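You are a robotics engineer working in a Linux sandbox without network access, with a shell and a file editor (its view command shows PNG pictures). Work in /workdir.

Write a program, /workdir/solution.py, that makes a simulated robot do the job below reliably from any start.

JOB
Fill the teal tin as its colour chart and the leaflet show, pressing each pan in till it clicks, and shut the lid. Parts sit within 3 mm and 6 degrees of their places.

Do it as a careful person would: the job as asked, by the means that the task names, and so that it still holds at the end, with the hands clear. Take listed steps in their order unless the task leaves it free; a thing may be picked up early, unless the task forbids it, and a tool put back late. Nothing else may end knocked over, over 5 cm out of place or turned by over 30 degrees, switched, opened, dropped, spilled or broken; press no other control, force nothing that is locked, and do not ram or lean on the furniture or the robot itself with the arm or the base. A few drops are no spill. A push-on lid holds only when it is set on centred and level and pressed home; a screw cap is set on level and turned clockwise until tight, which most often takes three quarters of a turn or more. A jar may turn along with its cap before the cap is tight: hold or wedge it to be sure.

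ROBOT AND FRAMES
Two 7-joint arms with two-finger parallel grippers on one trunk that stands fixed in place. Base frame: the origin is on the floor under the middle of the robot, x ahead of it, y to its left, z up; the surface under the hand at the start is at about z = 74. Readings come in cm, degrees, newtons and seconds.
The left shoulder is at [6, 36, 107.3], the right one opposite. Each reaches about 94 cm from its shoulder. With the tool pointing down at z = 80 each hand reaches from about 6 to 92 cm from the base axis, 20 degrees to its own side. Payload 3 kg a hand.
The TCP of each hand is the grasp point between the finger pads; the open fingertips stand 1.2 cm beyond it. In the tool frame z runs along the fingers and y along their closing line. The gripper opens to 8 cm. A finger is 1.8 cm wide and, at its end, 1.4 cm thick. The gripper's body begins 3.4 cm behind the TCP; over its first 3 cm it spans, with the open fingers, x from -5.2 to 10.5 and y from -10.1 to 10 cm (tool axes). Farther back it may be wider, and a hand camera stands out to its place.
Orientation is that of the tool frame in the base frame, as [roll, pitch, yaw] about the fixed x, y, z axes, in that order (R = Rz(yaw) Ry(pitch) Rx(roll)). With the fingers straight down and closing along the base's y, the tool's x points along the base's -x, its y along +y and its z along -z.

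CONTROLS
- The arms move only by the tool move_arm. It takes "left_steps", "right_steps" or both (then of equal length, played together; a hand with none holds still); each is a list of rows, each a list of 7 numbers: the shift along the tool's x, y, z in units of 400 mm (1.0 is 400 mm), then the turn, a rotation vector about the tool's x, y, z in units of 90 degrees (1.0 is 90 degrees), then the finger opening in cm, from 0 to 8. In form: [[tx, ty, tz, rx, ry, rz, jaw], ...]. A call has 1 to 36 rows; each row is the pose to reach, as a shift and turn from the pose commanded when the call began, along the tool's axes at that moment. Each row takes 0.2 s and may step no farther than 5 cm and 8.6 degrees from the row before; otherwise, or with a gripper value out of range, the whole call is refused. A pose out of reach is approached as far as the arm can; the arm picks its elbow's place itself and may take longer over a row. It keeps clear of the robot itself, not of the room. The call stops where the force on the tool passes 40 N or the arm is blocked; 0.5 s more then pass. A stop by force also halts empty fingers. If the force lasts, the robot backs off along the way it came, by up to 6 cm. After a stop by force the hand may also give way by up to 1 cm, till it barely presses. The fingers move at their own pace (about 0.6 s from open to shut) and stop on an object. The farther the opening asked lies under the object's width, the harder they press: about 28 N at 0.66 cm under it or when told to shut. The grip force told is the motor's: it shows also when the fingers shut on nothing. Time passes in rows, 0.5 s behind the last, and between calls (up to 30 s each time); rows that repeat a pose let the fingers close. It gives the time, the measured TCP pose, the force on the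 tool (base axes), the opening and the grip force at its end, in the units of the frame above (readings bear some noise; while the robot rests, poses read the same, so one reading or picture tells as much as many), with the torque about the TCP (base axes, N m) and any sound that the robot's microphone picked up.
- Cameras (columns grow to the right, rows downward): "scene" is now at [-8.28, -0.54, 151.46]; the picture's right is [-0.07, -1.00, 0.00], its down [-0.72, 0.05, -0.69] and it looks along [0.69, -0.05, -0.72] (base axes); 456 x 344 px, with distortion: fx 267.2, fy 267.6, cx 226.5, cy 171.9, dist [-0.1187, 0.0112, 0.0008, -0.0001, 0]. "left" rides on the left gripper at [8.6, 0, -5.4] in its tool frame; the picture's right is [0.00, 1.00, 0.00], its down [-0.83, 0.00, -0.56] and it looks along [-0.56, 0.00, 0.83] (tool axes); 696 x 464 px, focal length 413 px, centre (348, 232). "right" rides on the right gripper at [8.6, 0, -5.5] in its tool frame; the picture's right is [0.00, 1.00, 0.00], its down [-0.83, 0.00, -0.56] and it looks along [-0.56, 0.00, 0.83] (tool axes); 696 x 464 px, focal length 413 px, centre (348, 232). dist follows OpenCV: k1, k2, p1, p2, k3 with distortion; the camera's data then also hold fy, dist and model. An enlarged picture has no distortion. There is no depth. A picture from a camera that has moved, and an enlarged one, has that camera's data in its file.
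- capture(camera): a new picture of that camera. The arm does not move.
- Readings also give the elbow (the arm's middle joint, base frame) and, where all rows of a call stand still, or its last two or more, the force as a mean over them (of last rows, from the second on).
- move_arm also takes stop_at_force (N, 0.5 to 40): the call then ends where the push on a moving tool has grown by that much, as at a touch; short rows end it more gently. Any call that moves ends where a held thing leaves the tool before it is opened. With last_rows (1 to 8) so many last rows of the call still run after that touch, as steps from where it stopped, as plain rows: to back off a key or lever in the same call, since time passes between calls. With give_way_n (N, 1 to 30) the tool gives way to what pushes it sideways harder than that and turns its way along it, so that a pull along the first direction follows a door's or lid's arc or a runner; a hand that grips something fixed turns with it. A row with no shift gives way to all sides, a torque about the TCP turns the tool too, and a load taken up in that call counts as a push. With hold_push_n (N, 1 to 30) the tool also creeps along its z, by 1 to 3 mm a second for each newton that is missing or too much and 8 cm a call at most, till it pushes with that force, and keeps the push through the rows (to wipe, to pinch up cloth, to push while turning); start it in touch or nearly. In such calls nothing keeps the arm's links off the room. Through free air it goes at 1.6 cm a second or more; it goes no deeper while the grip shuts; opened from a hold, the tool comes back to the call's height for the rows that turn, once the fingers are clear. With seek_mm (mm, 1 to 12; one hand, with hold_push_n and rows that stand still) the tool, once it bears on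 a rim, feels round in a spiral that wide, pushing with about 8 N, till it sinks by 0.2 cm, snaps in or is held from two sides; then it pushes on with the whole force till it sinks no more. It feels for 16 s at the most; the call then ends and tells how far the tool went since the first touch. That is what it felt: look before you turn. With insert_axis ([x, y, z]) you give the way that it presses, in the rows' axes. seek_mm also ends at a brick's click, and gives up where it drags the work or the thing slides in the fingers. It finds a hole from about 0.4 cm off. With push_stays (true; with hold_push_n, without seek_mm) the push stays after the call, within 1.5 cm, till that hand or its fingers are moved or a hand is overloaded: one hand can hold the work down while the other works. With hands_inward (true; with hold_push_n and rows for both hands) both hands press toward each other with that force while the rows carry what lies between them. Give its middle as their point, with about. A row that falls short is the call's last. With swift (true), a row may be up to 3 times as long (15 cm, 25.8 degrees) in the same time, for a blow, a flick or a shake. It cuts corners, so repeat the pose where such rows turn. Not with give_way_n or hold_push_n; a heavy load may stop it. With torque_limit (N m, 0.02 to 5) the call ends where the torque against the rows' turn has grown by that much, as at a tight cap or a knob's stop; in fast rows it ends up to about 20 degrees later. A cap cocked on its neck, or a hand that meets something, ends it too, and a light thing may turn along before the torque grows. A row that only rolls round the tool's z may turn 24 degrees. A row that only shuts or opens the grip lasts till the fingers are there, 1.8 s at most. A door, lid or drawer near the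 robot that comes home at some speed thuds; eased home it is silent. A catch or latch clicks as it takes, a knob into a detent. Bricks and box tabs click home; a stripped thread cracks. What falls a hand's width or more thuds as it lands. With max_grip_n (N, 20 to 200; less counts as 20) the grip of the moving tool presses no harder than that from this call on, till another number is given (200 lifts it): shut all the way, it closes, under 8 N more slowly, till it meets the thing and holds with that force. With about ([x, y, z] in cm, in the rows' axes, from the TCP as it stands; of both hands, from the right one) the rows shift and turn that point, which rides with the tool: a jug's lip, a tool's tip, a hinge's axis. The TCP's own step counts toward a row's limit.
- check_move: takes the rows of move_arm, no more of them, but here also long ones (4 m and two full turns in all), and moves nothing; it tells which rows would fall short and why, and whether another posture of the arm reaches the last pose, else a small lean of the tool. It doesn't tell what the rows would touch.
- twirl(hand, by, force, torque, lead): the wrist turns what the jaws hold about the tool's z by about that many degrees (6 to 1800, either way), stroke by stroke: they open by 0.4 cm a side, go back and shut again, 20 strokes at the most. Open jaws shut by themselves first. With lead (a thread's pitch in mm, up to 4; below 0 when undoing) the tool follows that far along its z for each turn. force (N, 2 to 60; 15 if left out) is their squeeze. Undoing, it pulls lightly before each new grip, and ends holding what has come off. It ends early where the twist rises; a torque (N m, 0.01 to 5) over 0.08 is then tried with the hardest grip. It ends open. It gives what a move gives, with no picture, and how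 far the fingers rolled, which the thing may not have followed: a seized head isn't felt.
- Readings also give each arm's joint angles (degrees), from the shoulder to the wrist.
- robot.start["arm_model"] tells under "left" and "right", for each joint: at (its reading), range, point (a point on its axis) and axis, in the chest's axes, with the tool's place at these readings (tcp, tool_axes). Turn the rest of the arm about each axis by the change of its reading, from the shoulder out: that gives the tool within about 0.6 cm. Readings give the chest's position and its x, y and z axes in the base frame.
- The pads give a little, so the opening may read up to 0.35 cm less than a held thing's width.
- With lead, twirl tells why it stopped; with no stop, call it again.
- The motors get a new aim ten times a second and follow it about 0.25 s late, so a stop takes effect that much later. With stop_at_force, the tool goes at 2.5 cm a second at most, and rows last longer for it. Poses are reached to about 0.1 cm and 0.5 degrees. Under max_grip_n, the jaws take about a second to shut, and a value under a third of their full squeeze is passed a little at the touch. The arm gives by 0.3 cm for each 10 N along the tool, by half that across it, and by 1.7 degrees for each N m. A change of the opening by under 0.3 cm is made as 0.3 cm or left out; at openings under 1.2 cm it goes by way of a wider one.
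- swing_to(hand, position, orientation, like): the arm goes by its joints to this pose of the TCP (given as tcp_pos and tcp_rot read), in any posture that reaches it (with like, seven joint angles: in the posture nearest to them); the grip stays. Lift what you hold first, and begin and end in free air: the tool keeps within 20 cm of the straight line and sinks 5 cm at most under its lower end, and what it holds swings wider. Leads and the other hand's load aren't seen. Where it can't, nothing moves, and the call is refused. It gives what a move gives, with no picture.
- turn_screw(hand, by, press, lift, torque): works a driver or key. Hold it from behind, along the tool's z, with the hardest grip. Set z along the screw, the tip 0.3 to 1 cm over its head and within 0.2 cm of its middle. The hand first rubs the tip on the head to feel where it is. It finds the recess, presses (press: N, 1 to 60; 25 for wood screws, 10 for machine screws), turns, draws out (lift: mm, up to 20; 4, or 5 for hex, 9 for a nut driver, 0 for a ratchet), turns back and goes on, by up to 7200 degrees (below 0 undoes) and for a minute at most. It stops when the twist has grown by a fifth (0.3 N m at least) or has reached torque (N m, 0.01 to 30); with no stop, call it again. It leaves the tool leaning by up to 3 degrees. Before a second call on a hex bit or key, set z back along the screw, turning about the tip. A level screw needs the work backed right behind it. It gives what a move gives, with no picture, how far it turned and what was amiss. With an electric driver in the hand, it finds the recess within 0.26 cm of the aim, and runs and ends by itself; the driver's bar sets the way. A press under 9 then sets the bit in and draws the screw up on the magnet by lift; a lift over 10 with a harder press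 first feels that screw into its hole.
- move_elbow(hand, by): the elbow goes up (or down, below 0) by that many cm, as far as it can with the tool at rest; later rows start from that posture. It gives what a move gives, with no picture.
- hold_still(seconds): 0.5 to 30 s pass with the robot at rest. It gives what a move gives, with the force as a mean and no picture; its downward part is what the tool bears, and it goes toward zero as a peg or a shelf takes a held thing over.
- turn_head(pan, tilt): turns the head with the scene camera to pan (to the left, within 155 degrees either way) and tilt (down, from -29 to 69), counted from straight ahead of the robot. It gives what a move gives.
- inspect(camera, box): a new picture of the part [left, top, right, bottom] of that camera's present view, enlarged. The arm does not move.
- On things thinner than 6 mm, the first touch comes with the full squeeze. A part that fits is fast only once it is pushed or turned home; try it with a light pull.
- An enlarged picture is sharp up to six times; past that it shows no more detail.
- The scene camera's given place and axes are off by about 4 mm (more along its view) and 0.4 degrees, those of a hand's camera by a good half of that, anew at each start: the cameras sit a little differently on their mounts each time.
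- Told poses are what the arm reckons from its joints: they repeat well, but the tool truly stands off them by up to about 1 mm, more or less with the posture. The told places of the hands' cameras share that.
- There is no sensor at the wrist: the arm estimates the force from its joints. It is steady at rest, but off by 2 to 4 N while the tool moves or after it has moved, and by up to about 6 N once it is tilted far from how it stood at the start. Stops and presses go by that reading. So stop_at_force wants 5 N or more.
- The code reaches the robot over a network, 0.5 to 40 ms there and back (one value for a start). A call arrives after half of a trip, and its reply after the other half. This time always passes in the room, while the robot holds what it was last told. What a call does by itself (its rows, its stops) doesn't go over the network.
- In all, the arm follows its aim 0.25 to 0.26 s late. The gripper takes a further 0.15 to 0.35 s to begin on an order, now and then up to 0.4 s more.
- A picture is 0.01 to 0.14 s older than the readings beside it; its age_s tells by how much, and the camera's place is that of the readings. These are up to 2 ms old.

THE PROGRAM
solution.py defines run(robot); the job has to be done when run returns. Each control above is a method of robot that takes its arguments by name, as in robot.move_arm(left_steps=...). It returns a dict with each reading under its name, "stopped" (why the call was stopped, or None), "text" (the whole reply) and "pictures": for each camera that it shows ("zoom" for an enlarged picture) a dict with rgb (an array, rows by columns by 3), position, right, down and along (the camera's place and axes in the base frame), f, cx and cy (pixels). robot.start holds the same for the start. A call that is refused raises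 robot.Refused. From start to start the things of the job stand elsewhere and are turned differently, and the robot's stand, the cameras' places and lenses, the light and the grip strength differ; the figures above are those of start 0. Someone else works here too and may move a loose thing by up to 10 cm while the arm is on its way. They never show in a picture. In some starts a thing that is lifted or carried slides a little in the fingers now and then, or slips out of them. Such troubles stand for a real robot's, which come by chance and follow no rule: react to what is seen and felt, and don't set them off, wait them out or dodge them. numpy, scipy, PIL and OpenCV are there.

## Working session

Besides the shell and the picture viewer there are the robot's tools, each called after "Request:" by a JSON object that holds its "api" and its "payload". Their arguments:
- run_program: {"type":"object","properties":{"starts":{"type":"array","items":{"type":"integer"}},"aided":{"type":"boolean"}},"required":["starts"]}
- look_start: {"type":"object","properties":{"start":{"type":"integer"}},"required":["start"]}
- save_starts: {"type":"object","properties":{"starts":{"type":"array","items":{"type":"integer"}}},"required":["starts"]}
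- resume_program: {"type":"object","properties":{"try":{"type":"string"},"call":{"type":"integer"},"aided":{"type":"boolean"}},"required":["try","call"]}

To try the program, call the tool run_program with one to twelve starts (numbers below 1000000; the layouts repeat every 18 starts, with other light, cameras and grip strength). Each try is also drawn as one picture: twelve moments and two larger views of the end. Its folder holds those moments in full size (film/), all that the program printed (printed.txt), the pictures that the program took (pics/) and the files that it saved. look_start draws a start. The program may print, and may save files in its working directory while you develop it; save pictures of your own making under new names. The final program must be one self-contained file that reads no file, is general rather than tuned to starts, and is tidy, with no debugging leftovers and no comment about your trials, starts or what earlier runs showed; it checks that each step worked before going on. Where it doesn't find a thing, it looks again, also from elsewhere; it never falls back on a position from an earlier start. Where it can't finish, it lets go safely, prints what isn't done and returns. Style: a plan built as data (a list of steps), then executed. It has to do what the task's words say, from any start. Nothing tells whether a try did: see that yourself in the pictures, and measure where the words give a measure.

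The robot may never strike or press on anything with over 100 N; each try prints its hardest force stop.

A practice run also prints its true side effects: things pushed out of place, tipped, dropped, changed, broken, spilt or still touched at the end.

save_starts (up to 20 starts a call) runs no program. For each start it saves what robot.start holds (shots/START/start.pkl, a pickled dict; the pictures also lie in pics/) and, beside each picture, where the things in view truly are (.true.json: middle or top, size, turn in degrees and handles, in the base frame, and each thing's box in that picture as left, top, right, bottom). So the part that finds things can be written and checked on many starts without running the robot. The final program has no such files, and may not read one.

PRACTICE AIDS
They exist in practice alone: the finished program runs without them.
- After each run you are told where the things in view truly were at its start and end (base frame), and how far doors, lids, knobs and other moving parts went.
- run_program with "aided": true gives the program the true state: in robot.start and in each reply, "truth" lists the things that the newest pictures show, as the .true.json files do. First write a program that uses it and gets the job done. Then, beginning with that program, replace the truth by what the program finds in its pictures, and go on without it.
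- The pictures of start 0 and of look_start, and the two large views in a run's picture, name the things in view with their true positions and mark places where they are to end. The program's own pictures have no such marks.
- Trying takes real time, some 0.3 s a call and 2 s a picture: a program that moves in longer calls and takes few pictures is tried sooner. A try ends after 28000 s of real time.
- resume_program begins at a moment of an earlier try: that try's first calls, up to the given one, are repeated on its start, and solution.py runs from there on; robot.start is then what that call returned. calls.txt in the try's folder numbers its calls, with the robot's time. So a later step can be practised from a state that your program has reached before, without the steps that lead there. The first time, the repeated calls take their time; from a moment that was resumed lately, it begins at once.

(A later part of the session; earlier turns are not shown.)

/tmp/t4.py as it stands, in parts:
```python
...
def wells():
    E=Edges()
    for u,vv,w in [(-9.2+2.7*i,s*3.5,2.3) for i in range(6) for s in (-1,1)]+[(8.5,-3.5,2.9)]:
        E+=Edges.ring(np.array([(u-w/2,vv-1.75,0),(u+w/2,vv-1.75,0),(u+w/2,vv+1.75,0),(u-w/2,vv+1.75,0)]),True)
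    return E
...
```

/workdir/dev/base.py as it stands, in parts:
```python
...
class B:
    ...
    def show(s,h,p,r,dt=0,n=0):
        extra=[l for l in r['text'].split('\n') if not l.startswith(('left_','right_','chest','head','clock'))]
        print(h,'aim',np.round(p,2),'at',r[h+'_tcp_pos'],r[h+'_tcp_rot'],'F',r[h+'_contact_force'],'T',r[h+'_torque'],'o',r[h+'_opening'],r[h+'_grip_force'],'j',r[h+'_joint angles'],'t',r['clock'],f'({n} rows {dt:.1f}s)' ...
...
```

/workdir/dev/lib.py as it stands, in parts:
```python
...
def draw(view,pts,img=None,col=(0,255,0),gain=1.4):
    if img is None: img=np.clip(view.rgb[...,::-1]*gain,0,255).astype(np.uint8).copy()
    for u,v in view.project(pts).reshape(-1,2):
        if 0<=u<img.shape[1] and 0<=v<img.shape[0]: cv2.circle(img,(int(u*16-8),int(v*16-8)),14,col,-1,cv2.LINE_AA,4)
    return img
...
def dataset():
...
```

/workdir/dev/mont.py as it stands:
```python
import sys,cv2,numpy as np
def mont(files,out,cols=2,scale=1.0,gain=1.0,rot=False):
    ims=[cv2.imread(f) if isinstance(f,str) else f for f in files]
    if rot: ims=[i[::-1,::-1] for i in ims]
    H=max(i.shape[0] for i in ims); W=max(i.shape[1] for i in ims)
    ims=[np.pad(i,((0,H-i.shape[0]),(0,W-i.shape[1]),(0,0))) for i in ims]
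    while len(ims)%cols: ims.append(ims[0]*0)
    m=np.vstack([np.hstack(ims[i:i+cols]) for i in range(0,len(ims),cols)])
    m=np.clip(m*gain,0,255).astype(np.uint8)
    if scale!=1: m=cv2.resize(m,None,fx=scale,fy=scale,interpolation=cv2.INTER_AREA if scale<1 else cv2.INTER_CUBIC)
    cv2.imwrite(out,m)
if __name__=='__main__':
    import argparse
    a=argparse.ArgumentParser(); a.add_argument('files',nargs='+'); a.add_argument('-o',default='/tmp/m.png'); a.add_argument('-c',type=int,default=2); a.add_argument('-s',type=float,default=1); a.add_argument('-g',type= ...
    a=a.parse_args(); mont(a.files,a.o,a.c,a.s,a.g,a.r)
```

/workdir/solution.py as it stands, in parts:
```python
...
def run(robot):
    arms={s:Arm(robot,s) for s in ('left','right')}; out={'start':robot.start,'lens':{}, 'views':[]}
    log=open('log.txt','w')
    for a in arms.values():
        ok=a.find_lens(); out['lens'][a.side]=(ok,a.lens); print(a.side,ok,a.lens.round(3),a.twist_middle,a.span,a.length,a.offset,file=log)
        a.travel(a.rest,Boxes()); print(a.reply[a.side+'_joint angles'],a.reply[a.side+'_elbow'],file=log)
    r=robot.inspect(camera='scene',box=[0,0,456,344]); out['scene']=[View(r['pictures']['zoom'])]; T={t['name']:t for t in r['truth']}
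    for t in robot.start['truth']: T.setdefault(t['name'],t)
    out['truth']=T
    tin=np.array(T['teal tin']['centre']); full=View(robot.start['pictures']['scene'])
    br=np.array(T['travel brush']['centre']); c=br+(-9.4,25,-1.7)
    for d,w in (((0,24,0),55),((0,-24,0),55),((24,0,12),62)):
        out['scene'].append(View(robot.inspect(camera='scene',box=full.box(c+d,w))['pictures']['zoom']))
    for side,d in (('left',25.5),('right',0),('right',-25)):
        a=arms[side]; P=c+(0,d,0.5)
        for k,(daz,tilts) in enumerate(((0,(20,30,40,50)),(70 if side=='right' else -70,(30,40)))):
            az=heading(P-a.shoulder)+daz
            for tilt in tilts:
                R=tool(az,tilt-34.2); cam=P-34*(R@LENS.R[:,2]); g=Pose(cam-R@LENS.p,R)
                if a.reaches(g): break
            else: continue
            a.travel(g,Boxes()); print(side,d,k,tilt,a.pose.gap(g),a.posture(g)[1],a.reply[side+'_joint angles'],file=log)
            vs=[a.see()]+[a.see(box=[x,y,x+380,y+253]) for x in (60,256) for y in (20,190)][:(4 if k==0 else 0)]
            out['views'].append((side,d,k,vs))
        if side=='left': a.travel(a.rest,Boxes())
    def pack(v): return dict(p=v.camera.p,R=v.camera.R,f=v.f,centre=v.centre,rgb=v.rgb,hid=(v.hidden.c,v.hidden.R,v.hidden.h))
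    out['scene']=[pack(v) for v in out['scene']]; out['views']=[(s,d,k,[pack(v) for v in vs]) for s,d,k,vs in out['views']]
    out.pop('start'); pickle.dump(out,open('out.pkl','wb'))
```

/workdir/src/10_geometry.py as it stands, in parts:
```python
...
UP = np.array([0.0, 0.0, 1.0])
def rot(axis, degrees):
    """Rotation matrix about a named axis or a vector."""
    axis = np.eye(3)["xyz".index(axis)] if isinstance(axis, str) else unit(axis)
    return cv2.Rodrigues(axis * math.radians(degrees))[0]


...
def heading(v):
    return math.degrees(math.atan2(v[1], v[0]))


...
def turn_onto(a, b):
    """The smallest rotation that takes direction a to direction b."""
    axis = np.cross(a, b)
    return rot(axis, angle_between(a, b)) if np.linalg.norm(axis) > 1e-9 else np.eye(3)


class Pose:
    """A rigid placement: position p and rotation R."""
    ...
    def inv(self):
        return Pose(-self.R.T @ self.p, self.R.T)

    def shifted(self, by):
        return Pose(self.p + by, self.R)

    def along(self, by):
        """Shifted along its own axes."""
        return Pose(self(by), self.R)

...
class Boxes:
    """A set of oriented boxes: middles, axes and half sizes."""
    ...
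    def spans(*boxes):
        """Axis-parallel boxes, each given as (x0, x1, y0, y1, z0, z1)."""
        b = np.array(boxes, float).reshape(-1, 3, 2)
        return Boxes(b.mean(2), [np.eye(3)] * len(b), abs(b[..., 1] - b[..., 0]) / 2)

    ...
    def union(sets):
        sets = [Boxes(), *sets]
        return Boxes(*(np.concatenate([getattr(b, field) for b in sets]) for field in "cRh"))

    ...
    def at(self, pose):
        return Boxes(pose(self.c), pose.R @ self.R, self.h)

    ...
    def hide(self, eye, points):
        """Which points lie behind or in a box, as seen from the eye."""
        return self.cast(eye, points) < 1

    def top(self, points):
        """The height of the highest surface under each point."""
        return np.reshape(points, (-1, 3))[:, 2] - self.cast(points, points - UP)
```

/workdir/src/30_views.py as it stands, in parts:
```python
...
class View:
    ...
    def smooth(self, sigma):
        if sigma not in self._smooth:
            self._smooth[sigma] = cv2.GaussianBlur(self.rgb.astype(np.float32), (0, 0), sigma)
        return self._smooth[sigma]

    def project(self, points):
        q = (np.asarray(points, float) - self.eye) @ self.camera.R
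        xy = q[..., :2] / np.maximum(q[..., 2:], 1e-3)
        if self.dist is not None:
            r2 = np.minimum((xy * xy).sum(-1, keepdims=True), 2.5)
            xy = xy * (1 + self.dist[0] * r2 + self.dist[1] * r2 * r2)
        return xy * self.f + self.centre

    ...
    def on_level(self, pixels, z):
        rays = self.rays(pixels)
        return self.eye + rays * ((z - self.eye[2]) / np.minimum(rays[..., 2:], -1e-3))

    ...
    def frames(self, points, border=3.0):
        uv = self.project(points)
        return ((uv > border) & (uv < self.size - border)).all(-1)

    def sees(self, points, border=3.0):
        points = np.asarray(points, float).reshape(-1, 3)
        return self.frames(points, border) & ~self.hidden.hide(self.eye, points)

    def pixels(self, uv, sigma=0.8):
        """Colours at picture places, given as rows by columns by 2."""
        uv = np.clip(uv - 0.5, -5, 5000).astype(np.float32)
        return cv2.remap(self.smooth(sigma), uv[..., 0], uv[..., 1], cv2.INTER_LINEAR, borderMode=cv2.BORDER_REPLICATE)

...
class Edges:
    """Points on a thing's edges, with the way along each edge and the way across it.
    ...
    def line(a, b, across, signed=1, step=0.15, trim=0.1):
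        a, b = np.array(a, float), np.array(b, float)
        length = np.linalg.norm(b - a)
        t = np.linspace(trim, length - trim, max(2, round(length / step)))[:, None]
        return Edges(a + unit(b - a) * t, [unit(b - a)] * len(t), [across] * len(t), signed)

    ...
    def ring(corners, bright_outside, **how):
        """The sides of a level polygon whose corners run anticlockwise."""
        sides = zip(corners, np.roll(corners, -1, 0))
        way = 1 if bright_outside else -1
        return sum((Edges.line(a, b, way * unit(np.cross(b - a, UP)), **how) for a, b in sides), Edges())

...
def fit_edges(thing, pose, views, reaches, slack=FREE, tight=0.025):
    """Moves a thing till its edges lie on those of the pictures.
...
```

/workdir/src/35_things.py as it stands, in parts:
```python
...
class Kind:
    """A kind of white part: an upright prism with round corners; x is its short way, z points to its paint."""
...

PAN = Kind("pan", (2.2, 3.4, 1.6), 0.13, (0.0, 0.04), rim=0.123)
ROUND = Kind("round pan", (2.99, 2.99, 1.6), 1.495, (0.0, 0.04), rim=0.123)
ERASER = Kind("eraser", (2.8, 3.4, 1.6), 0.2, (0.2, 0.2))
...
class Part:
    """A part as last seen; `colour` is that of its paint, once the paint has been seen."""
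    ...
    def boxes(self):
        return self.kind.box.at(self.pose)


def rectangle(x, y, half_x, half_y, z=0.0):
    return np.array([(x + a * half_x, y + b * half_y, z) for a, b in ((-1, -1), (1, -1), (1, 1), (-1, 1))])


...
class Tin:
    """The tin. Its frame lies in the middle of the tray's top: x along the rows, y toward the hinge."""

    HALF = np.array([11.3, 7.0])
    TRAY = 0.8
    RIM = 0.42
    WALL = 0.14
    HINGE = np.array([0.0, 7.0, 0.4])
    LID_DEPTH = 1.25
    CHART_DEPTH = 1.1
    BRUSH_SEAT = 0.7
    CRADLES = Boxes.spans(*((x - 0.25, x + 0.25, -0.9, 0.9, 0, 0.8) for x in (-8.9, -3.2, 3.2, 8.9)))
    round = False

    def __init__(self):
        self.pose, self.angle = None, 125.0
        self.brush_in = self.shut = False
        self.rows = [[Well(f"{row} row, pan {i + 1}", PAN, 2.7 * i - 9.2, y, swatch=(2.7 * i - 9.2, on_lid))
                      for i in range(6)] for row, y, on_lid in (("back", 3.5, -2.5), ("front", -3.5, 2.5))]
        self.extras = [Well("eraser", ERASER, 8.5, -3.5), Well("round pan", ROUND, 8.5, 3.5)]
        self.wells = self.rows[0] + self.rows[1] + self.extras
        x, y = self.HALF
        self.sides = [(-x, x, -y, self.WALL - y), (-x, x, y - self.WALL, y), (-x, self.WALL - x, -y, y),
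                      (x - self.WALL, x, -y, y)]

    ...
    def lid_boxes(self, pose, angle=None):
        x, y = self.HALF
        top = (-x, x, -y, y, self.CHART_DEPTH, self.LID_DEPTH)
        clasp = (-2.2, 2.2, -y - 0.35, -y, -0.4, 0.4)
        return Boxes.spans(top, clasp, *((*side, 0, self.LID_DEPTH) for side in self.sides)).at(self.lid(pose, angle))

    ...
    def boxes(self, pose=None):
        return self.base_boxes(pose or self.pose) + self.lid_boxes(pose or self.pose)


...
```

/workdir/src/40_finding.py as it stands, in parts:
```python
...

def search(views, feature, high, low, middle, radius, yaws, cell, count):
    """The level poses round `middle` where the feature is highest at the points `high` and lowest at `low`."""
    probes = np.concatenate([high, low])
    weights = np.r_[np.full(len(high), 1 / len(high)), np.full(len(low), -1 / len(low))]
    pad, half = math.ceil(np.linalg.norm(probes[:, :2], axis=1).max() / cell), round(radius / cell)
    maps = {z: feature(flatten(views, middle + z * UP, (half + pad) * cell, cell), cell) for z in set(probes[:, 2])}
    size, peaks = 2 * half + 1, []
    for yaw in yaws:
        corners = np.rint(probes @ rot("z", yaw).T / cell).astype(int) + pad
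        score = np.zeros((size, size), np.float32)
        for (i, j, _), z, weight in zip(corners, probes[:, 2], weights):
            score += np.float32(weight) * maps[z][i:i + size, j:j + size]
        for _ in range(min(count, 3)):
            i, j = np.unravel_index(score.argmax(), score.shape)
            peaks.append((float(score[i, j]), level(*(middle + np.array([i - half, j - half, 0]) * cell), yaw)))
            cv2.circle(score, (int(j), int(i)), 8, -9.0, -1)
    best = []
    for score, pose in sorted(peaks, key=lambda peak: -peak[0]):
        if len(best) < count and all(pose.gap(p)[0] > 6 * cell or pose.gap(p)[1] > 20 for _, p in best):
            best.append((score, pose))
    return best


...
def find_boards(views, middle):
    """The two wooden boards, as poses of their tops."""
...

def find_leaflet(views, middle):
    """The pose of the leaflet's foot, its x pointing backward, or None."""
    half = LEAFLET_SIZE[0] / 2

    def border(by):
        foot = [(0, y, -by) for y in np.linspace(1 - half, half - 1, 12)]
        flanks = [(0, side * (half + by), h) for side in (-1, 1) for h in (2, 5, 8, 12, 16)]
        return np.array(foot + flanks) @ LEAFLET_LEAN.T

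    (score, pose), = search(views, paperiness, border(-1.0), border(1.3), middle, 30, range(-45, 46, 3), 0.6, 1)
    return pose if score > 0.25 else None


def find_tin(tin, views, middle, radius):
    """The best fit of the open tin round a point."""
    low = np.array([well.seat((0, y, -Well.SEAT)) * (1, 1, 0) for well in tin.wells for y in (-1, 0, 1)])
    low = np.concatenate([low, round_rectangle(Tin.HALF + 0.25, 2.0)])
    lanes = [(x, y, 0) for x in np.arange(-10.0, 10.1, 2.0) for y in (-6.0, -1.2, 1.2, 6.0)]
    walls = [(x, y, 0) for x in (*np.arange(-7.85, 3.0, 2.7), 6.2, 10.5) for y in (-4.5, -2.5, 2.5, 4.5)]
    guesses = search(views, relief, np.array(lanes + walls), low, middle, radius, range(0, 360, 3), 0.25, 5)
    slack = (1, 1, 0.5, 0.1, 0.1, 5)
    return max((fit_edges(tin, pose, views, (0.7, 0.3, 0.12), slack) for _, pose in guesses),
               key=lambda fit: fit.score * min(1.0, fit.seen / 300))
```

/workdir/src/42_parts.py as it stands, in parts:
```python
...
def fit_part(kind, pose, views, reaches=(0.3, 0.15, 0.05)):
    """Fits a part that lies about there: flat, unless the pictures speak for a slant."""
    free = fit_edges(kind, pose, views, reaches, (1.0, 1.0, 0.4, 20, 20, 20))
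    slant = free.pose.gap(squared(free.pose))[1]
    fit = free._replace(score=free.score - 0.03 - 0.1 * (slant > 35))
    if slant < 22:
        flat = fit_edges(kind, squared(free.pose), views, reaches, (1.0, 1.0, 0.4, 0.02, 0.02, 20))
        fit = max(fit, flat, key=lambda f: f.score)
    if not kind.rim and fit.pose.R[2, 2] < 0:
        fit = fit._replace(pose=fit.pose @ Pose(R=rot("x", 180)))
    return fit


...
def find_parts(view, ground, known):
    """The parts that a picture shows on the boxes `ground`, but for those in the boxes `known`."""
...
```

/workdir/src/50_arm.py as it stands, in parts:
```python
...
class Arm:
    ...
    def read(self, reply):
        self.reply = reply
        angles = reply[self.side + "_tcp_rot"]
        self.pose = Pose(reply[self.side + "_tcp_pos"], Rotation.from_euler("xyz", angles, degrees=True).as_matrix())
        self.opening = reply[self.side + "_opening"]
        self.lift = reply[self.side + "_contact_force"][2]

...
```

View /tmp/m.png

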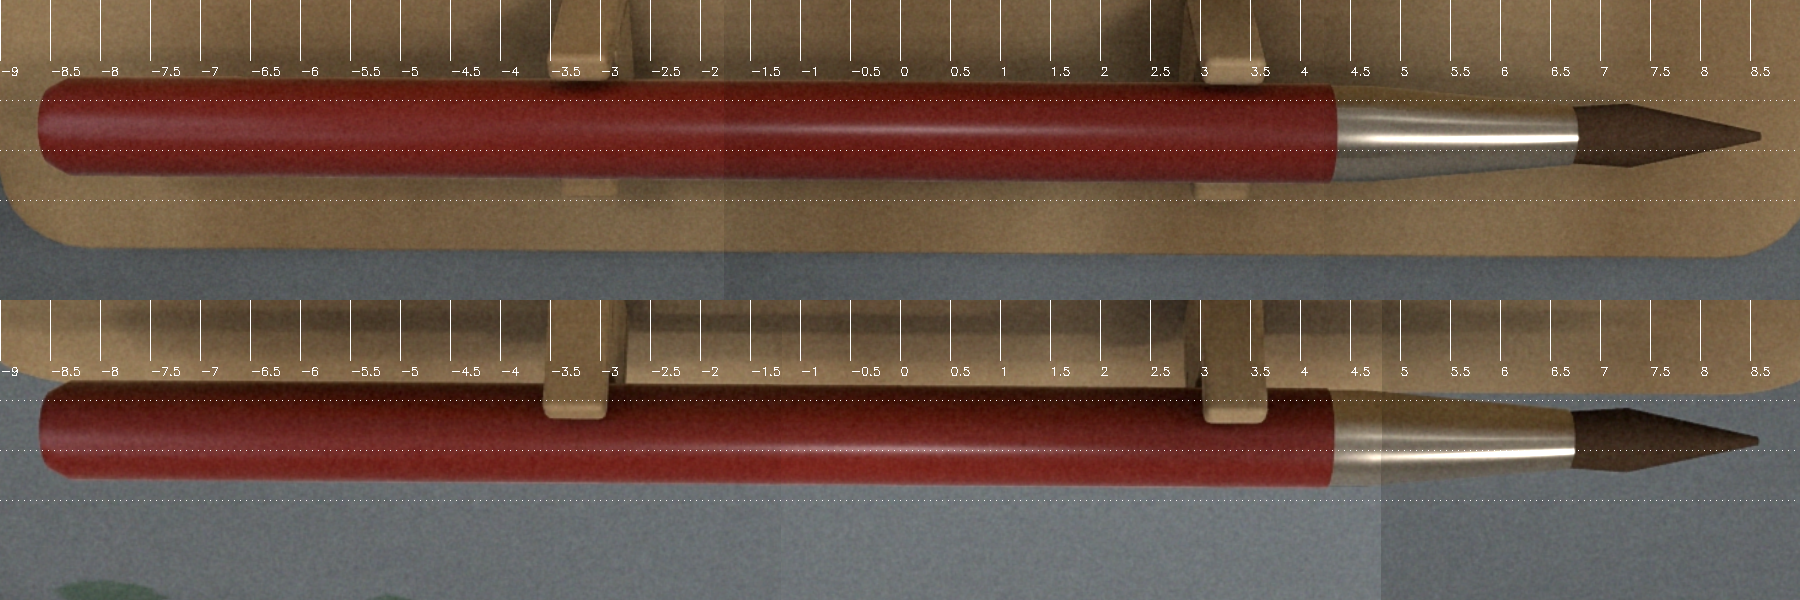

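```bash
cd /workdir; python - <<'E'
p='src/35_things.py'; s=open(p).read()
s=s.replace('''PAN = Kind("pan"''','''class Brush:
    """The brush; z runs from its butt to its tip."""

    PROFILE = ((-8.5, 0.32), (-8.25, 0.48), (4.27, 0.48), (4.75, 0.48), (6.67, 0.28), (7.22, 0.31), (8.5, 0.04))
    SIGNED = (0.6, 0.6, 0.0, 0.0, 0.6, 0.6)
    name, round, rim = "brush", True, 0.0
    half = np.array([0.48, 0.48, 8.5])
    box = Boxes([(0, 0, 0)], [np.eye(3)], [half])
    hull = np.array([rot("z", a) @ (r, 0, z) for z, r in PROFILE for a in range(0, 360, 45)])

    def edges(self, pose, view):
        eye, edges = pose.inv()(view.eye), Edges()
        facing, distance = heading(eye), max(np.linalg.norm(eye[:2]), 1.0)
        for (a, ra), (b, rb), signed in zip(self.PROFILE, self.PROFILE[1:], self.SIGNED):
            angle = math.degrees(math.acos(np.clip((ra + (rb - ra) / (b - a) * (eye[2] - a)) / distance, -1, 1)))
            for normal in (rot("z", facing + turn)[:, 0] for turn in (-angle, angle)):
                edges += Edges.line(a * UP + ra * normal, b * UP + rb * normal, normal, signed, step=0.25, trim=0.08)
        normals = np.array([rot("z", facing + turn)[:, 0] for turn in np.linspace(-55, 55, 16)])
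        for (z, radius), way in ((self.PROFILE[1], 0), (self.PROFILE[2], 1), (self.PROFILE[4], -1)):
            points = z * UP + radius * normals if way else self.PROFILE[0][0] * UP + self.PROFILE[0][1] * normals
            if way or eye[2] > z:
                edges += Edges(points, np.cross(UP, normals), [(way or -1) * UP] * len(points), 0.8)
        return edges


BRUSH = Brush()
PAN = Kind("pan"''')
s=s.replace('''        for (z, radius), way in ((self.PROFILE[1], 0), (self.PROFILE[2], 1), (self.PROFILE[4], -1)):
            points = z * UP + radius * normals if way else self.PROFILE[0][0] * UP + self.PROFILE[0][1] * normals
            if way or eye[2] > z:
                edges += Edges(points, np.cross(UP, normals), [(way or -1) * UP] * len(points), 0.8)
''','''        for index, brighter in ((0, -UP), (2, UP), (4, -UP)):
            z, radius = self.PROFILE[index]
            if index or eye[2] > z:
                edges += Edges(z * UP + radius * normals, np.cross(UP, normals), [brighter] * len(normals), 0.8)
''')
open(p,'w').write(s)
p='src/40_finding.py'; s=open(p).read()
s=s.replace('''def search(views''','''def redness(colours, cell):
    red = np.log((colours[..., 0] + 8) / (colours[..., 1] + 8))
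    return np.nan_to_num(np.clip((red - np.nanmedian(red)) / 0.6, 0, 1))


def search(views''')
open(p,'w').write(s)
E
cat > src/44_brush_chart.py <<'E'
def find_brush(view, ground, middle, radius):
    """The brush, where it lies about level within this picture, or None."""
    handle = np.array([(x, 0, 0) for x in np.arange(-5.8, 5.9, 0.9)])
    beside = np.concatenate([handle + (0, 1.2, 0), handle - (0, 1.2, 0), [(x, 0, 0) for x in (-8, -7, 7, 8)]])
    tries = []
    for score, pose in search([view], redness, handle, beside, middle, radius, range(0, 180, 3), 0.25, 2):
        way = pose.p - view.eye
        floor = ground.top(pose.p + 3 * UP)[0]
        for height, sense in itertools.product((0.5, 1.6), (-90, 90)) if score > 0.3 else ():
            guess = pose.shifted(way * (floor + height - pose.p[2]) / way[2]) @ Pose(R=rot("y", sense))
            tries.append(fit_edges(BRUSH, guess.along((0, 0, 2.1)), [view], (0.8, 0.3, 0.1), (2, 2, 1, 3, 3, 10)))
    best = max(tries, key=lambda fit: fit.score, default=None)
    return Part(BRUSH, best.pose, None, best.score) if best and best.score > 0.7 and best.seen > 120 else None


def chart_colours(tin, view, angle):
    """For each well whose swatch the picture shows: that swatch's colour against the paper."""
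    lid, colours = tin.lid(tin.pose, angle), {}
    paint = np.array([(x, y, Tin.CHART_DEPTH - 0.02) for x in (-0.5, 0, 0.5) for y in (-0.9, -0.3, 0.3, 0.9)])
    in_the_way = tin.lid_boxes(tin.pose, angle)
    for well in tin.rows[0] + tin.rows[1]:
        points = lid(paint + (*well.swatch, 0))
        paper = lid(paint * (1, 0.2, 1) + (well.swatch[0], 0, 0))
        both = np.concatenate([points, paper])
        if (view.sees(both) & ~in_the_way.hide(view.eye, both)).all():
            colours[well] = np.median(view.colours(points), 0) / np.maximum(np.median(view.colours(paper), 0), 1.0)
    return colours


def lid_angle(tin, view):
    """How far the lid stands open, from where the swatches' edges lie; None if they do not show."""
    corners = (rectangle(*well.swatch, 1.05, 1.6, Tin.CHART_DEPTH) for well in tin.rows[0] + tin.rows[1])
    inner = np.concatenate([c + 0.35 * np.sign(c.mean(0) - c) * (1, 1, 0) for c in corners])
    outer = inner + np.tile([(0, -0.7, 0), (0, -0.7, 0), (0, 0.7, 0), (0, 0.7, 0)], (12, 1))
    contrast = {}
    for angle in range(80, 171):
        lid = tin.lid(tin.pose, angle)
        seen = view.sees(lid(inner)) & view.sees(lid(outer))
        if seen.sum() > 20 and lid.inv()(view.eye)[2] < -3:
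            dark, light = (view.colours(lid(points)[seen]).min(1) + 8 for points in (inner, outer))
            contrast[angle] = np.clip(np.log(light / dark), -0.5, 0.5).mean()
    best = max(contrast, key=contrast.get, default=None)
    if best is None or contrast[best] < 0.3:
        return None
    return float(np.mean([angle for angle in contrast if contrast[angle] > contrast[best] - 0.03]))


def colour_gap(a, b):
    lab = cv2.cvtColor(np.float32([[a, b]]).clip(0, 1.1) / 1.1, cv2.COLOR_RGB2Lab)[0]
    return float(np.linalg.norm(lab[0] - lab[1]))


E
cat > /tmp/a.py <<'E'
exec(open('dev/lib.py').read())
D=dataset(); ims=[]
names='yellow orange red pink purple blue teal green beige brown grey black'.split()
SW={};PC={}
for L,o in D.items():
    T=o['truth']; tin=Tin(); t0=time.time()
    bs=find_boards(o['scene'][:3],np.array([60,0,74.6]))
    ground=Boxes.union([Boxes.spans((-100,200,-150,150,70,74))]+[Boxes.spans((-12,12,-10,10,-0.6,0)).at(b) for b in bs]); t0=time.time()
    v=o['views'][4][3][0]; b=find_brush(v,ground,np.array(T['travel brush']['centre'])+(-8,3,0),25); dt=time.time()-t0
    tv=o['views'][2][3][0]; tin.pose=find_tin(tin,[tv],np.array(T['teal tin']['centre'])+(3,3,0),15).pose
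    ang=[lid_angle(tin,o['views'][i][3][0]) for i in (2,3)]
    cols={}
    for i in (3,2): cols.update(chart_colours(tin,o['views'][i][3][0],125))
    SW[L]={names[tin.wells.index(w)]:c for w,c in cols.items()}
    PC[L]={}
    for s,d,k,vs in o['views']:
        if k or d==0: continue
        for v in vs[1:]:
          v.hidden=v.hidden+tin.boxes()
          for p in find_parts(v,ground,Boxes()):
            n=min(T,key=lambda n:np.linalg.norm(T[n]['centre']-p.pose.p))
            if p.colour is not None and p.kind is PAN: PC[L][n.split()[1]]=p.colour
    print(L,'%.1fs'%dt,b and (b.pose.p-T['travel brush']['centre'],round(heading(b.pose.R[:,2])-T['travel brush']['yaw'],1),round(b.pose.tilt,1),round(b.score,2)),ang,len(cols),len(PC[L]))
pickle.dump((SW,PC),open('/tmp/col.pkl','wb'))
for L in SW:
    a=[n for n in names if n in SW[L]]; b=[n for n in names if n in PC[L]]
    M=np.array([[colour_gap(SW[L][i],PC[L][j]) for j in b] for i in a])
    if not len(a): continue
    r,c=linear_sum_assignment(M**2); own=max(M[a.index(n),b.index(n)] for n in a if n in b)
    oth=min((M[i,j]-M[a.index(b[j]),j],a[i],b[j]) for i in range(len(a)) for j in range(len(b)) if a[i]!=b[j] and b[j] in a)
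    print(L,all(a[i]==b[j] for i,j in zip(r,c)),round(own),oth)
E
python /tmp/a.py
```

```text
0 0.1s (array([-0.084,  0.273, -0.017]), -0.5, 88.7, 0.94) [130.07692307692307, 124.0] 12 12
1 0.1s (array([-0.818,  0.269,  1.163]), 2.2, 93.1, 0.9) [135.5, 121.66666666666667] 11 12
2 0.1s (array([ 0.543, -0.253, -0.608]), -2.0, 87.1, 0.92) [123.5, 123.0] 12 12
3 0.1s None [123.5, 122.5] 12 11
4 0.2s (array([0.076, 0.073, 0.067]), -0.6, 88.7, 0.94) [129.08333333333334, 122.5] 10 12
5 0.1s (array([ 0.055, -0.042, -0.025]), -1.2, 88.3, 0.94) [121.0, 134.5] 12 12
6 0.1s (array([ 1.949,  0.805, -2.677]), 0.7, 89.4, 0.77) [139.0, 122.5] 10 12
7 0.1s (array([-0.017,  0.12 , -0.067]), -0.5, 89.0, 0.93) [130.2, 123.5] 10 12
8 0.1s (array([-0.163, -0.015,  0.034]), -1.4, 87.7, 0.93) [131.5, 123.5] 10 12
9 0.1s (array([ 0.19 , -0.045, -0.137]), -1.3, 88.3, 0.93) [135.21428571428572, 117.5] 11 12
10 0.1s (array([-0.033,  0.051,  0.004]), -0.9, 88.6, 0.95) [142.0, 122.5] 12 12
11 0.1s (array([-0.103,  0.11 , -0.038]), -1.6, 87.7, 0.93) [141.5, 123.0] 10 12
12 0.1s (array([-0.091, -0.032, -0.114]), -1.4, 87.8, 0.93) [141.0, 125.5] 9 11
13 0.1s (array([-0.058,  3.161,  0.144]), 1.3, 91.0, 0.72) [140.5, 117.0] 12 12
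14 0.1s (array([0.088, 0.117, 0.031]), -0.7, 88.6, 0.94) [131.75, 122.5] 9 12
15 0.1s (array([ 0.187,  4.319, -0.166]), 179.4, 90.2, 0.81) [123.5, 123.5] 12 12
16 0.2s (array([-0.091,  0.11 , -0.05 ]), -1.3, 88.1, 0.94) [133.64285714285714, 124.0] 10 11
17 0.1s (array([-0.123, -0.026,  0.15 ]), -1.5, 87.3, 0.94) [130.07692307692307, 124.0] 10 12
0 True 18 (np.float64(3.0045900344848633), 'blue', 'purple')
1 True 12 (np.float64(4.53021240234375), 'blue', 'purple')
2 True 15 (np.float64(7.255989074707031), 'blue', 'purple')
3 True 14 (np.float64(5.587060928344727), 'blue', 'purple')
4 True 16 (np.float64(5.897588729858398), 'blue', 'purple')
5 True 10 (np.float64(9.102577686309814), 'blue', 'purple')
6 True 12 (np.float64(5.460512161254883), 'blue', 'purple')
7 True 16 (np.float64(3.905426025390625), 'blue', 'purple')
8 True 13 (np.float64(3.9144935607910156), 'blue', 'purple')
9 True 14 (np.float64(4.077548980712891), 'blue', 'purple')
10 True 14 (np.float64(4.036617279052734), 'blue', 'purple')
11 True 13 (np.float64(5.511664390563965), 'blue', 'purple')
12 False 10 (np.float64(17.763209342956543), 'purple', 'blue')
13 True 16 (np.float64(5.440638542175293), 'blue', 'purple')
14 True 17 (np.float64(5.137960433959961), 'blue', 'purple')
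15 True 15 (np.float64(6.053079605102539), 'blue', 'purple')
16 False 13 (np.float64(7.101911544799805), 'blue', 'purple')
17 True 14 (np.float64(3.955702781677246), 'blue', 'purple')
```

```bash
cd /workdir; cat > /tmp/a.py <<'E'
exec(open('dev/lib.py').read())
D=dataset(); ims=[]
for L in (0,3):
    o=D[L]; T=o['truth']; tin=Tin(); tv=o['views'][2][3][0]; tin.pose=find_tin(tin,[tv],np.array(T['teal tin']['centre'])+(3,3,0),15).pose
    x,y=np.meshgrid(np.arange(-12,12,0.03),np.arange(-8,8,0.03)); P=tin.lid(tin.pose,125)(np.stack([x,y,x*0+1.1],-1))
    img=tv.pixels(tv.project(P))[...,::-1].clip(0,255).astype(np.uint8).copy()
    for w in tin.wells[:12]:
        c=(rectangle(*w.swatch,1.1,1.7)[:,:2]+(12,8))/0.03; cv2.polylines(img,[c.astype(np.int32)],True,(0,255,0),1)
    ims.append(img)
for L in (1,3,6,13):
    v=D[L]['views'][4][3][0]; ims.append(v.rgb[...,::-1])
mont(ims,'/tmp/m.png',2,0.8)
E
python /tmp/a.py
```

```text
(no output)
```

View /tmp/m.png

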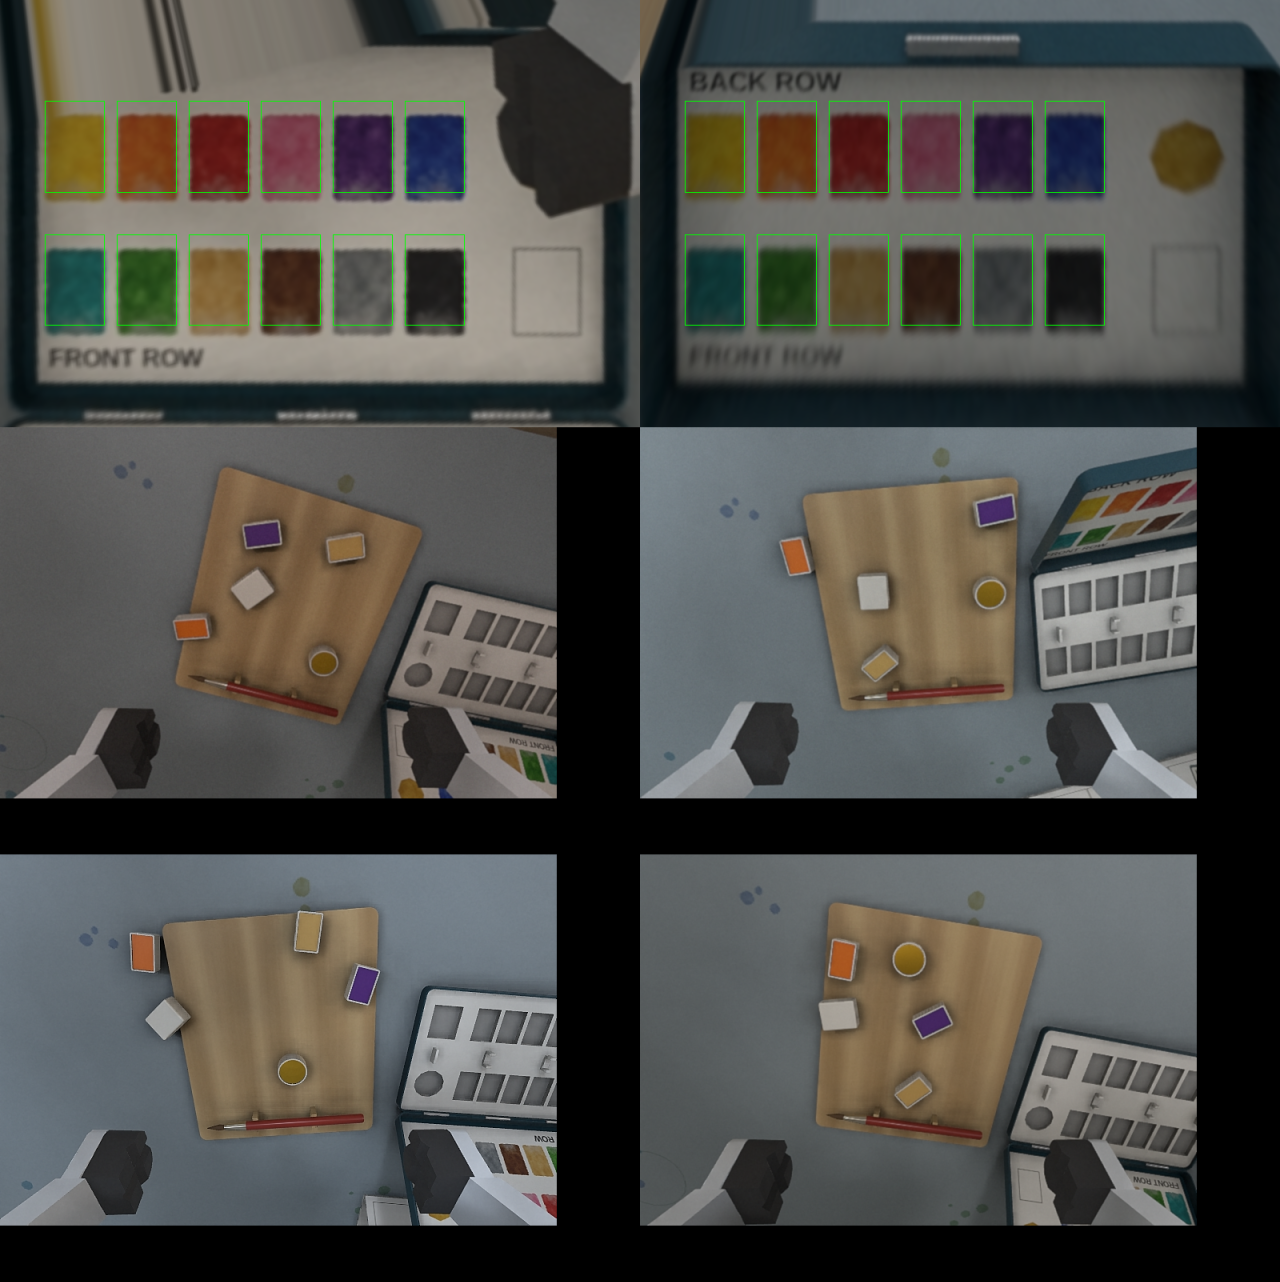

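```bash
cd /workdir; python - <<'E'
p='src/35_things.py'; s=open(p).read()
s=s.replace('(("back", 3.5, -2.5), ("front", -3.5, 2.5))','(("back", 3.5, -2.1), ("front", -3.5, 2.9))')
s=s.replace("    CHART_DEPTH = 1.1\n","    CHART_DEPTH = 1.1\n    CHART_LANE = 0.4\n    SWATCH_HALF = (1.1, 1.6)\n")
open(p,'w').write(s)
p='src/40_finding.py'; s=open(p).read()
a=s.index('def redness'); b=s.index('def search(')
s=s[:a]+s[b:]
open(p,'w').write(s)
p='src/42_parts.py'; s=open(p).read()
s=s.replace("if not kind.rim and fit.pose.R[2, 2] < 0:","if kind is ERASER and fit.pose.R[2, 2] < 0:")
open(p,'w').write(s)
p='src/44_brush_chart.py'; s=open(p).read()
a=s.index('def chart_colours')
s='''def find_brush(view, ground):
    """The brush, found by its long red handle, or None."""
    colours = np.log(view.smooth(1.0) + 8)
    redness, tries = colours[..., 0] - colours[..., 1], []
    for threshold in np.median(redness) + np.array([0.45, 0.65]):
        _, labels, stats, _ = cv2.connectedComponentsWithStats(np.uint8(redness > threshold))
        for label in np.nonzero(stats[1:, 4] > 300)[0] + 1:
            pixels = np.argwhere(labels == label)[:, ::-1] + 0.5
            floor = ground.top(view.on_level(pixels.mean(0), ground.top(view.eye)[0] + 1.5) + 3 * UP)[0]
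            for height in (0.5, 1.6):
                points = view.on_level(pixels, floor + height)
                axis = np.linalg.eigh(np.cov(points.T))[1][:, 2]
                ends = np.percentile((points - points.mean(0)) @ axis, (0.3, 99.7))
                for sense in (-1, 1) if 11.0 < np.ptp(ends) < 14.5 else ():
                    middle = points.mean(0) + axis * (ends.mean() + 2.1 * sense)
                    tries.append(fit_part(BRUSH, Pose(middle, turn_onto(UP, sense * axis)), [view], (0.5, 0.2, 0.08)))
    best = max(tries, key=lambda fit: fit.score, default=None)
    return Part(BRUSH, best.pose, None, best.score) if best and best.score > 0.7 else None


'''+s[a:]
s=s.replace("(well.swatch[0], 0, 0))","(well.swatch[0], Tin.CHART_LANE, 0))")
a=s.index('def lid_angle'); b=s.index('def colour_gap')
s=s[:a]+'''def lid_angle(tin, view):
    """How far the lid stands open, from where the swatches lie; None if they do not show."""
    swatches = np.array([well.swatch for well in tin.rows[0] + tin.rows[1]])
    points = np.array([(x, y, Tin.CHART_DEPTH) for x in np.arange(-10.3, 6.5, 0.15) for y in np.arange(-4.3, 5.1, 0.2)])
    paper = (abs(points[:, None, :2] - swatches) > Tin.SWATCH_HALF).any(2).all(1)
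    likeness = {}
    for angle in range(80, 171):
        lid = tin.lid(tin.pose, angle)
        seen = view.frames(lid(points))
        if seen.mean() > 0.6 and lid.inv()(view.eye)[2] < -3:
            white = np.log(view.colours(lid(points[seen])).min(1) + 8)
            likeness[angle] = np.corrcoef(white, paper[seen])[0, 1]
    best = max(likeness, key=likeness.get, default=None)
    return best if best and likeness[best] > 0.4 else None


'''+s[b:]
open(p,'w').write(s)
E
python - <<'E'
s=open('/tmp/a.py').read()
E
cat > /tmp/c.py <<'E'
exec(open('dev/lib.py').read())
D=dataset(); ims=[]
names='yellow orange red pink purple blue teal green beige brown grey black'.split()
SW={};PC=pickle.load(open('/tmp/col.pkl','rb'))[1]
for L,o in D.items():
    T=o['truth']; tin=Tin(); t0=time.time()
    bs=find_boards(o['scene'][:3],np.array([60,0,74.6]))
    ground=Boxes.union([Boxes.spans((-100,200,-150,150,70,74))]+[Boxes.spans((-12,12,-10,10,-0.6,0)).at(b) for b in bs]); t0=time.time()
    v=o['views'][4][3][0]; b=find_brush(v,ground); dt=time.time()-t0
    tv=o['views'][2][3][0]; tin.pose=find_tin(tin,[tv],np.array(T['teal tin']['centre'])+(3,3,0),15).pose
    ang=[lid_angle(tin,o['views'][i][3][0]) for i in (2,3)]
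    cols={}
    for i in (3,2): cols.update(chart_colours(tin,o['views'][i][3][0],125))
    SW[L]={names[tin.wells.index(w)]:c for w,c in cols.items()}
    a=[n for n in names if n in SW[L] and n in PC[L]]
    M=np.array([[colour_gap(SW[L][i],PC[L][j]) for j in a] for i in a])**2
    sw=min((round(float(np.sqrt(max(0,M[i,j]+M[j,i]-M[i,i]-M[j,j])))),a[i],a[j]) for i in range(len(a)) for j in range(i))
    print(L,'%.1fs'%dt,b and (b.pose.p-T['travel brush']['centre'],round(heading(b.pose.R[:,2])-T['travel brush']['yaw'],1),round(b.pose.tilt,1),round(b.score,2)),ang,len(cols),round(M.diagonal().max()**.5),sw)
E
python /tmp/c.py
```

```text
0 0.2s (array([-0.013,  0.252, -0.12 ]), 0.4, 90.0, 0.94) [126, 127] 12 18 (28, 'blue', 'purple')
1 0.2s (array([ 0.029,  0.139, -0.121]), 0.2, 90.0, 0.95) [126, 126] 11 13 (29, 'blue', 'purple')
2 0.2s (array([ 0.574, -0.301, -0.656]), -0.0, 90.0, 0.92) [125, 124] 12 15 (28, 'blue', 'purple')
3 0.2s (array([-0.105,  0.051, -0.158]), -0.1, 90.0, 0.94) [125, 124] 12 13 (26, 'blue', 'purple')
4 0.2s (array([ 0.146,  0.05 , -0.033]), 0.3, 90.0, 0.94) [126, 125] 10 17 (27, 'blue', 'purple')
5 0.2s (array([ 0.129, -0.077, -0.13 ]), -0.1, 90.0, 0.94) [124, 126] 12 11 (26, 'blue', 'purple')
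6 0.2s (array([ 0.079,  0.126, -0.101]), -0.0, 90.0, 0.95) [128, 125] 10 12 (27, 'blue', 'purple')
7 0.2s (array([ 0.009,  0.099, -0.105]), 0.2, 90.0, 0.93) [126, 126] 10 16 (28, 'blue', 'purple')
8 0.2s (array([-0.034, -0.053, -0.158]), 0.1, 90.0, 0.93) [126, 126] 11 13 (27, 'blue', 'purple')
9 0.2s (array([ 0.245, -0.076, -0.217]), -0.2, 90.0, 0.93) [128, 125] 11 15 (27, 'blue', 'purple')
10 0.2s (array([ 0.034,  0.025, -0.092]), 0.1, 90.0, 0.95) [127, 125] 12 14 (28, 'blue', 'purple')
11 0.2s (array([-0.027,  0.056, -0.151]), -0.0, 90.0, 0.93) [128, 126] 10 14 (27, 'blue', 'purple')
12 0.2s (array([-0.018, -0.078, -0.218]), 0.2, 90.0, 0.93) [131, 127] 10 11 (36, 'grey', 'teal')
13 0.2s (array([ 0.088,  0.112, -0.08 ]), 0.0, 90.0, 0.95) [128, 125] 12 16 (25, 'blue', 'purple')
14 0.2s (array([ 0.15 ,  0.086, -0.064]), 0.2, 90.0, 0.93) [126, 125] 10 18 (27, 'blue', 'purple')
15 0.2s (array([ 0.08 ,  0.107, -0.065]), -0.0, 90.0, 0.92) [125, 125] 12 15 (27, 'blue', 'purple')
16 0.2s (array([ 0.001,  0.075, -0.186]), -0.0, 90.0, 0.94) [127, 127] 10 13 (27, 'blue', 'purple')
17 0.2s (array([ 0.013, -0.082, -0.048]), 0.3, 90.0, 0.94) [126, 125] 11 14 (29, 'blue', 'purple')
```

```bash
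cd /workdir; cat > /tmp/a.py <<'E'
exec(open('dev/lib.py').read())
D=dataset(); ims=[]
for L in eval(sys.argv[1]):
    o=D[L]; bs=find_boards(o['scene'][:3],np.array([60,0,74.6])); mid=np.mean([b.p for b in bs],0)
    v=o['scene'][3]; lf=find_leaflet([o['scene'][0],v],mid+(25,0,-0.4))
    print(L,lf and ((lf.p-mid).round(1),round(lf.yaw)),[round(b.yaw) for b in bs], end='; ')
    pts=np.array([(0,y,z) for y in np.linspace(-21,21,30) for z in (0,29.7)]+[(0,y,z) for y in (-21,21) for z in np.linspace(0,29.7,20)])@LEAFLET_LEAN.T
    ims.append(draw(v,lf(pts)) if lf else v.rgb[...,::-1])
mont(ims,'/tmp/m.png',4,1)
E
python /tmp/a.py "(0,2,5,6,10,12,13,16)"
```

```text
0 (array([26.8,  4.8, -0.4]), -6) [0, -2]; 2 (array([25.6, -6. , -0.4]), -3) [-1, -1]; 5 (array([28. ,  9.6, -0.4]), -9) [-1, 1]; 6 (array([43.6,  0. , -0.4]), -12) [0, 0]; 10 (array([43.6, -3.6, -0.4]), 0) [-1, -1]; 12 (array([43.6,  6.6, -0.4]), -6) [2, 0]; 13 (array([ 30.4, -10.2,  -0.4]), 3) [0, -1]; 16 (array([27.4, 12. , -0.4]), -3) [-1, 0]; 
```

View /tmp/m.png

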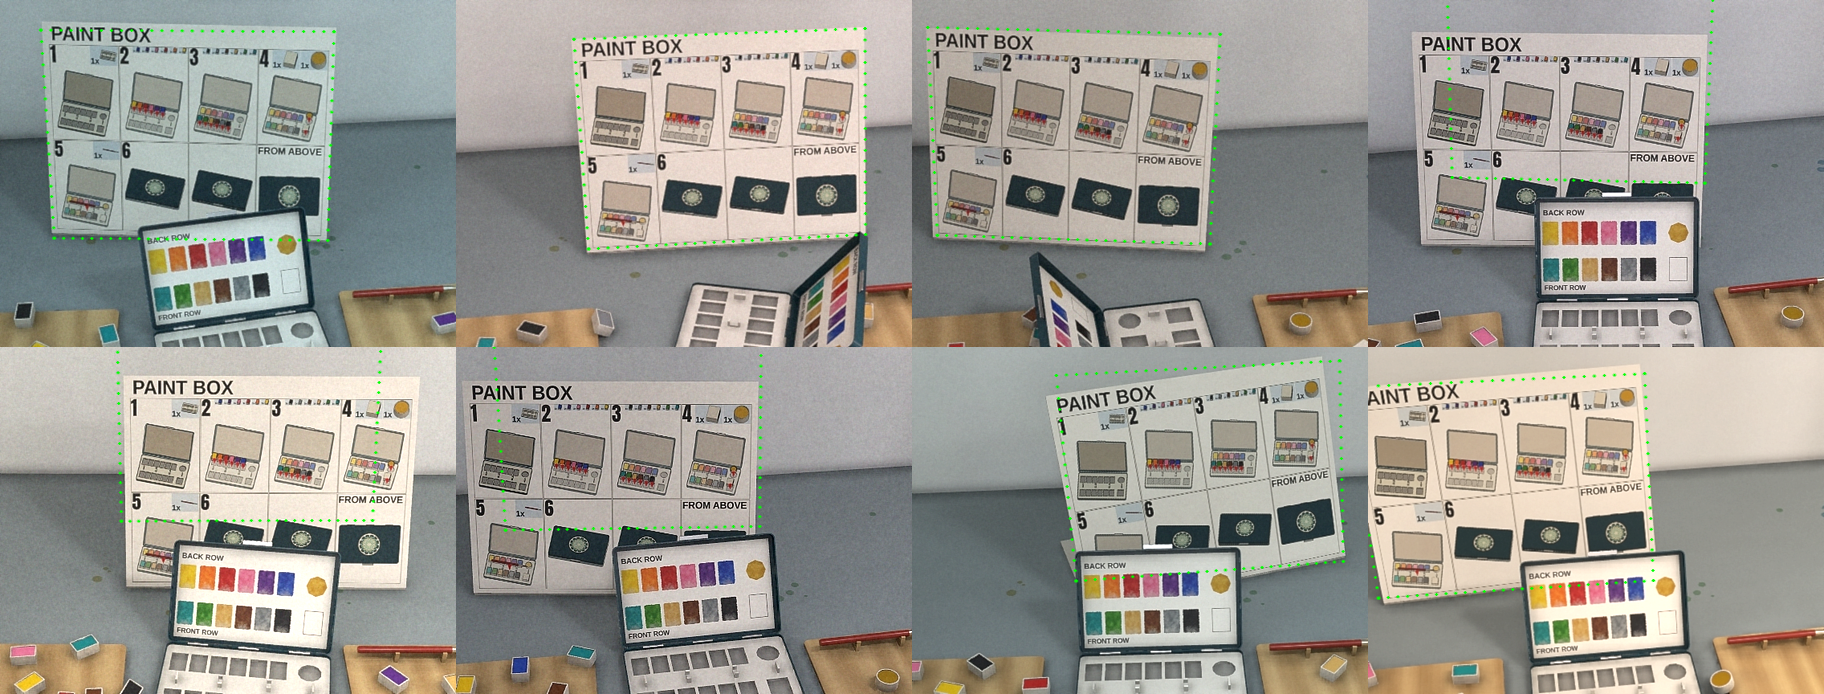

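```bash
cd /workdir; python - <<'E'
p='src/40_finding.py'; s=open(p).read()
a=s.index('def find_leaflet'); b=s.index('def find_tin')
s=s[:a]+'''def find_leaflet(views, middle):
    """The pose of the leaflet's foot, its x pointing backward, or None."""
    half, height = LEAFLET_SIZE[0] / 2, LEAFLET_SIZE[1]

    def border(by):
        foot = [(0, y, -by) for y in np.linspace(1 - half, half - 1, 6)]
        flanks = [(0, side * (half + by), h) for side in (-1, 1) for h in (1.5, 4, 7, 10, 13)]
        return np.array(foot + flanks) @ LEAFLET_LEAN.T

    sheet = Edges.ring(rectangle(0, 0, height / 2, half), False, signed=0.5, step=0.7, trim=0.5)
    sheet = sheet.at(Pose(LEAFLET_LEAN @ (0, 0, height / 2), LEAFLET_LEAN @ rot("y", -90)))
    guesses = search(views, paperiness, border(-0.6), border(1.3), middle, 25, range(-45, 46, 3), 0.6, 16)
    slack = (3, 3, 0.2, 0.1, 1.0, 6)
    best = max((fit_edges(sheet, pose, views[-1:], (3.0, 1.5, 0.7, 0.3), slack) for _, pose in guesses),
               key=lambda fit: fit.score * fit.seen)
    return best.pose if best.score > 0.5 else None


'''+s[b:]
open(p,'w').write(s)
E
python /tmp/a.py "range(18)"; python - <<'E'
import cv2
i=cv2.imread('/tmp/m.png'); cv2.imwrite('/tmp/m.png',cv2.resize(i,None,fx=0.75,fy=0.75,interpolation=cv2.INTER_AREA))
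E
```

```text
0 (array([27. ,  5. ,  0.4]), -8) [0, -2]; 1 (array([28.1,  8.2, -0.7]), 9) [-5, -9]; 2 (array([24.5, -5.8,  0. ]), -2) [-1, -1]; 3 (array([24.1, -5.7, -0. ]), 17) [0, 1]; 4 (array([24.9, -9.7,  0.2]), 2) [0, -3]; 5 (array([26.9, 10.5, -0.2]), -11) [-1, 1]; 6 None [0, 0]; 7 (array([27.2,  2.9,  0.3]), 9) [0, 0]; 8 (array([26.1, -1.2,  0.1]), 1) [0, 0]; 9 (array([28.2,  3.4,  0.2]), 15) [2, -2]; 10 (array([29.7, -4.5, -0.5]), -10) [-1, -1]; 11 (array([26.6, -6.6,  0.5]), -6) [0, 4]; 12 (array([26.1, 11.1, -0. ]), -8) [2, 0]; 13 (array([ 27.3, -11.6,  -0.2]), 16) [0, -1]; 14 (array([25.8,  5.1,  0.4]), -7) [-4, 0]; 15 (array([25.7,  3.4, -0.1]), -1) [1, 1]; 16 (array([27.6, 11. , -0.1]), 3) [-1, 0]; 17 (array([27.7, 14.1,  0.1]), -16) [0, 5]; 
```

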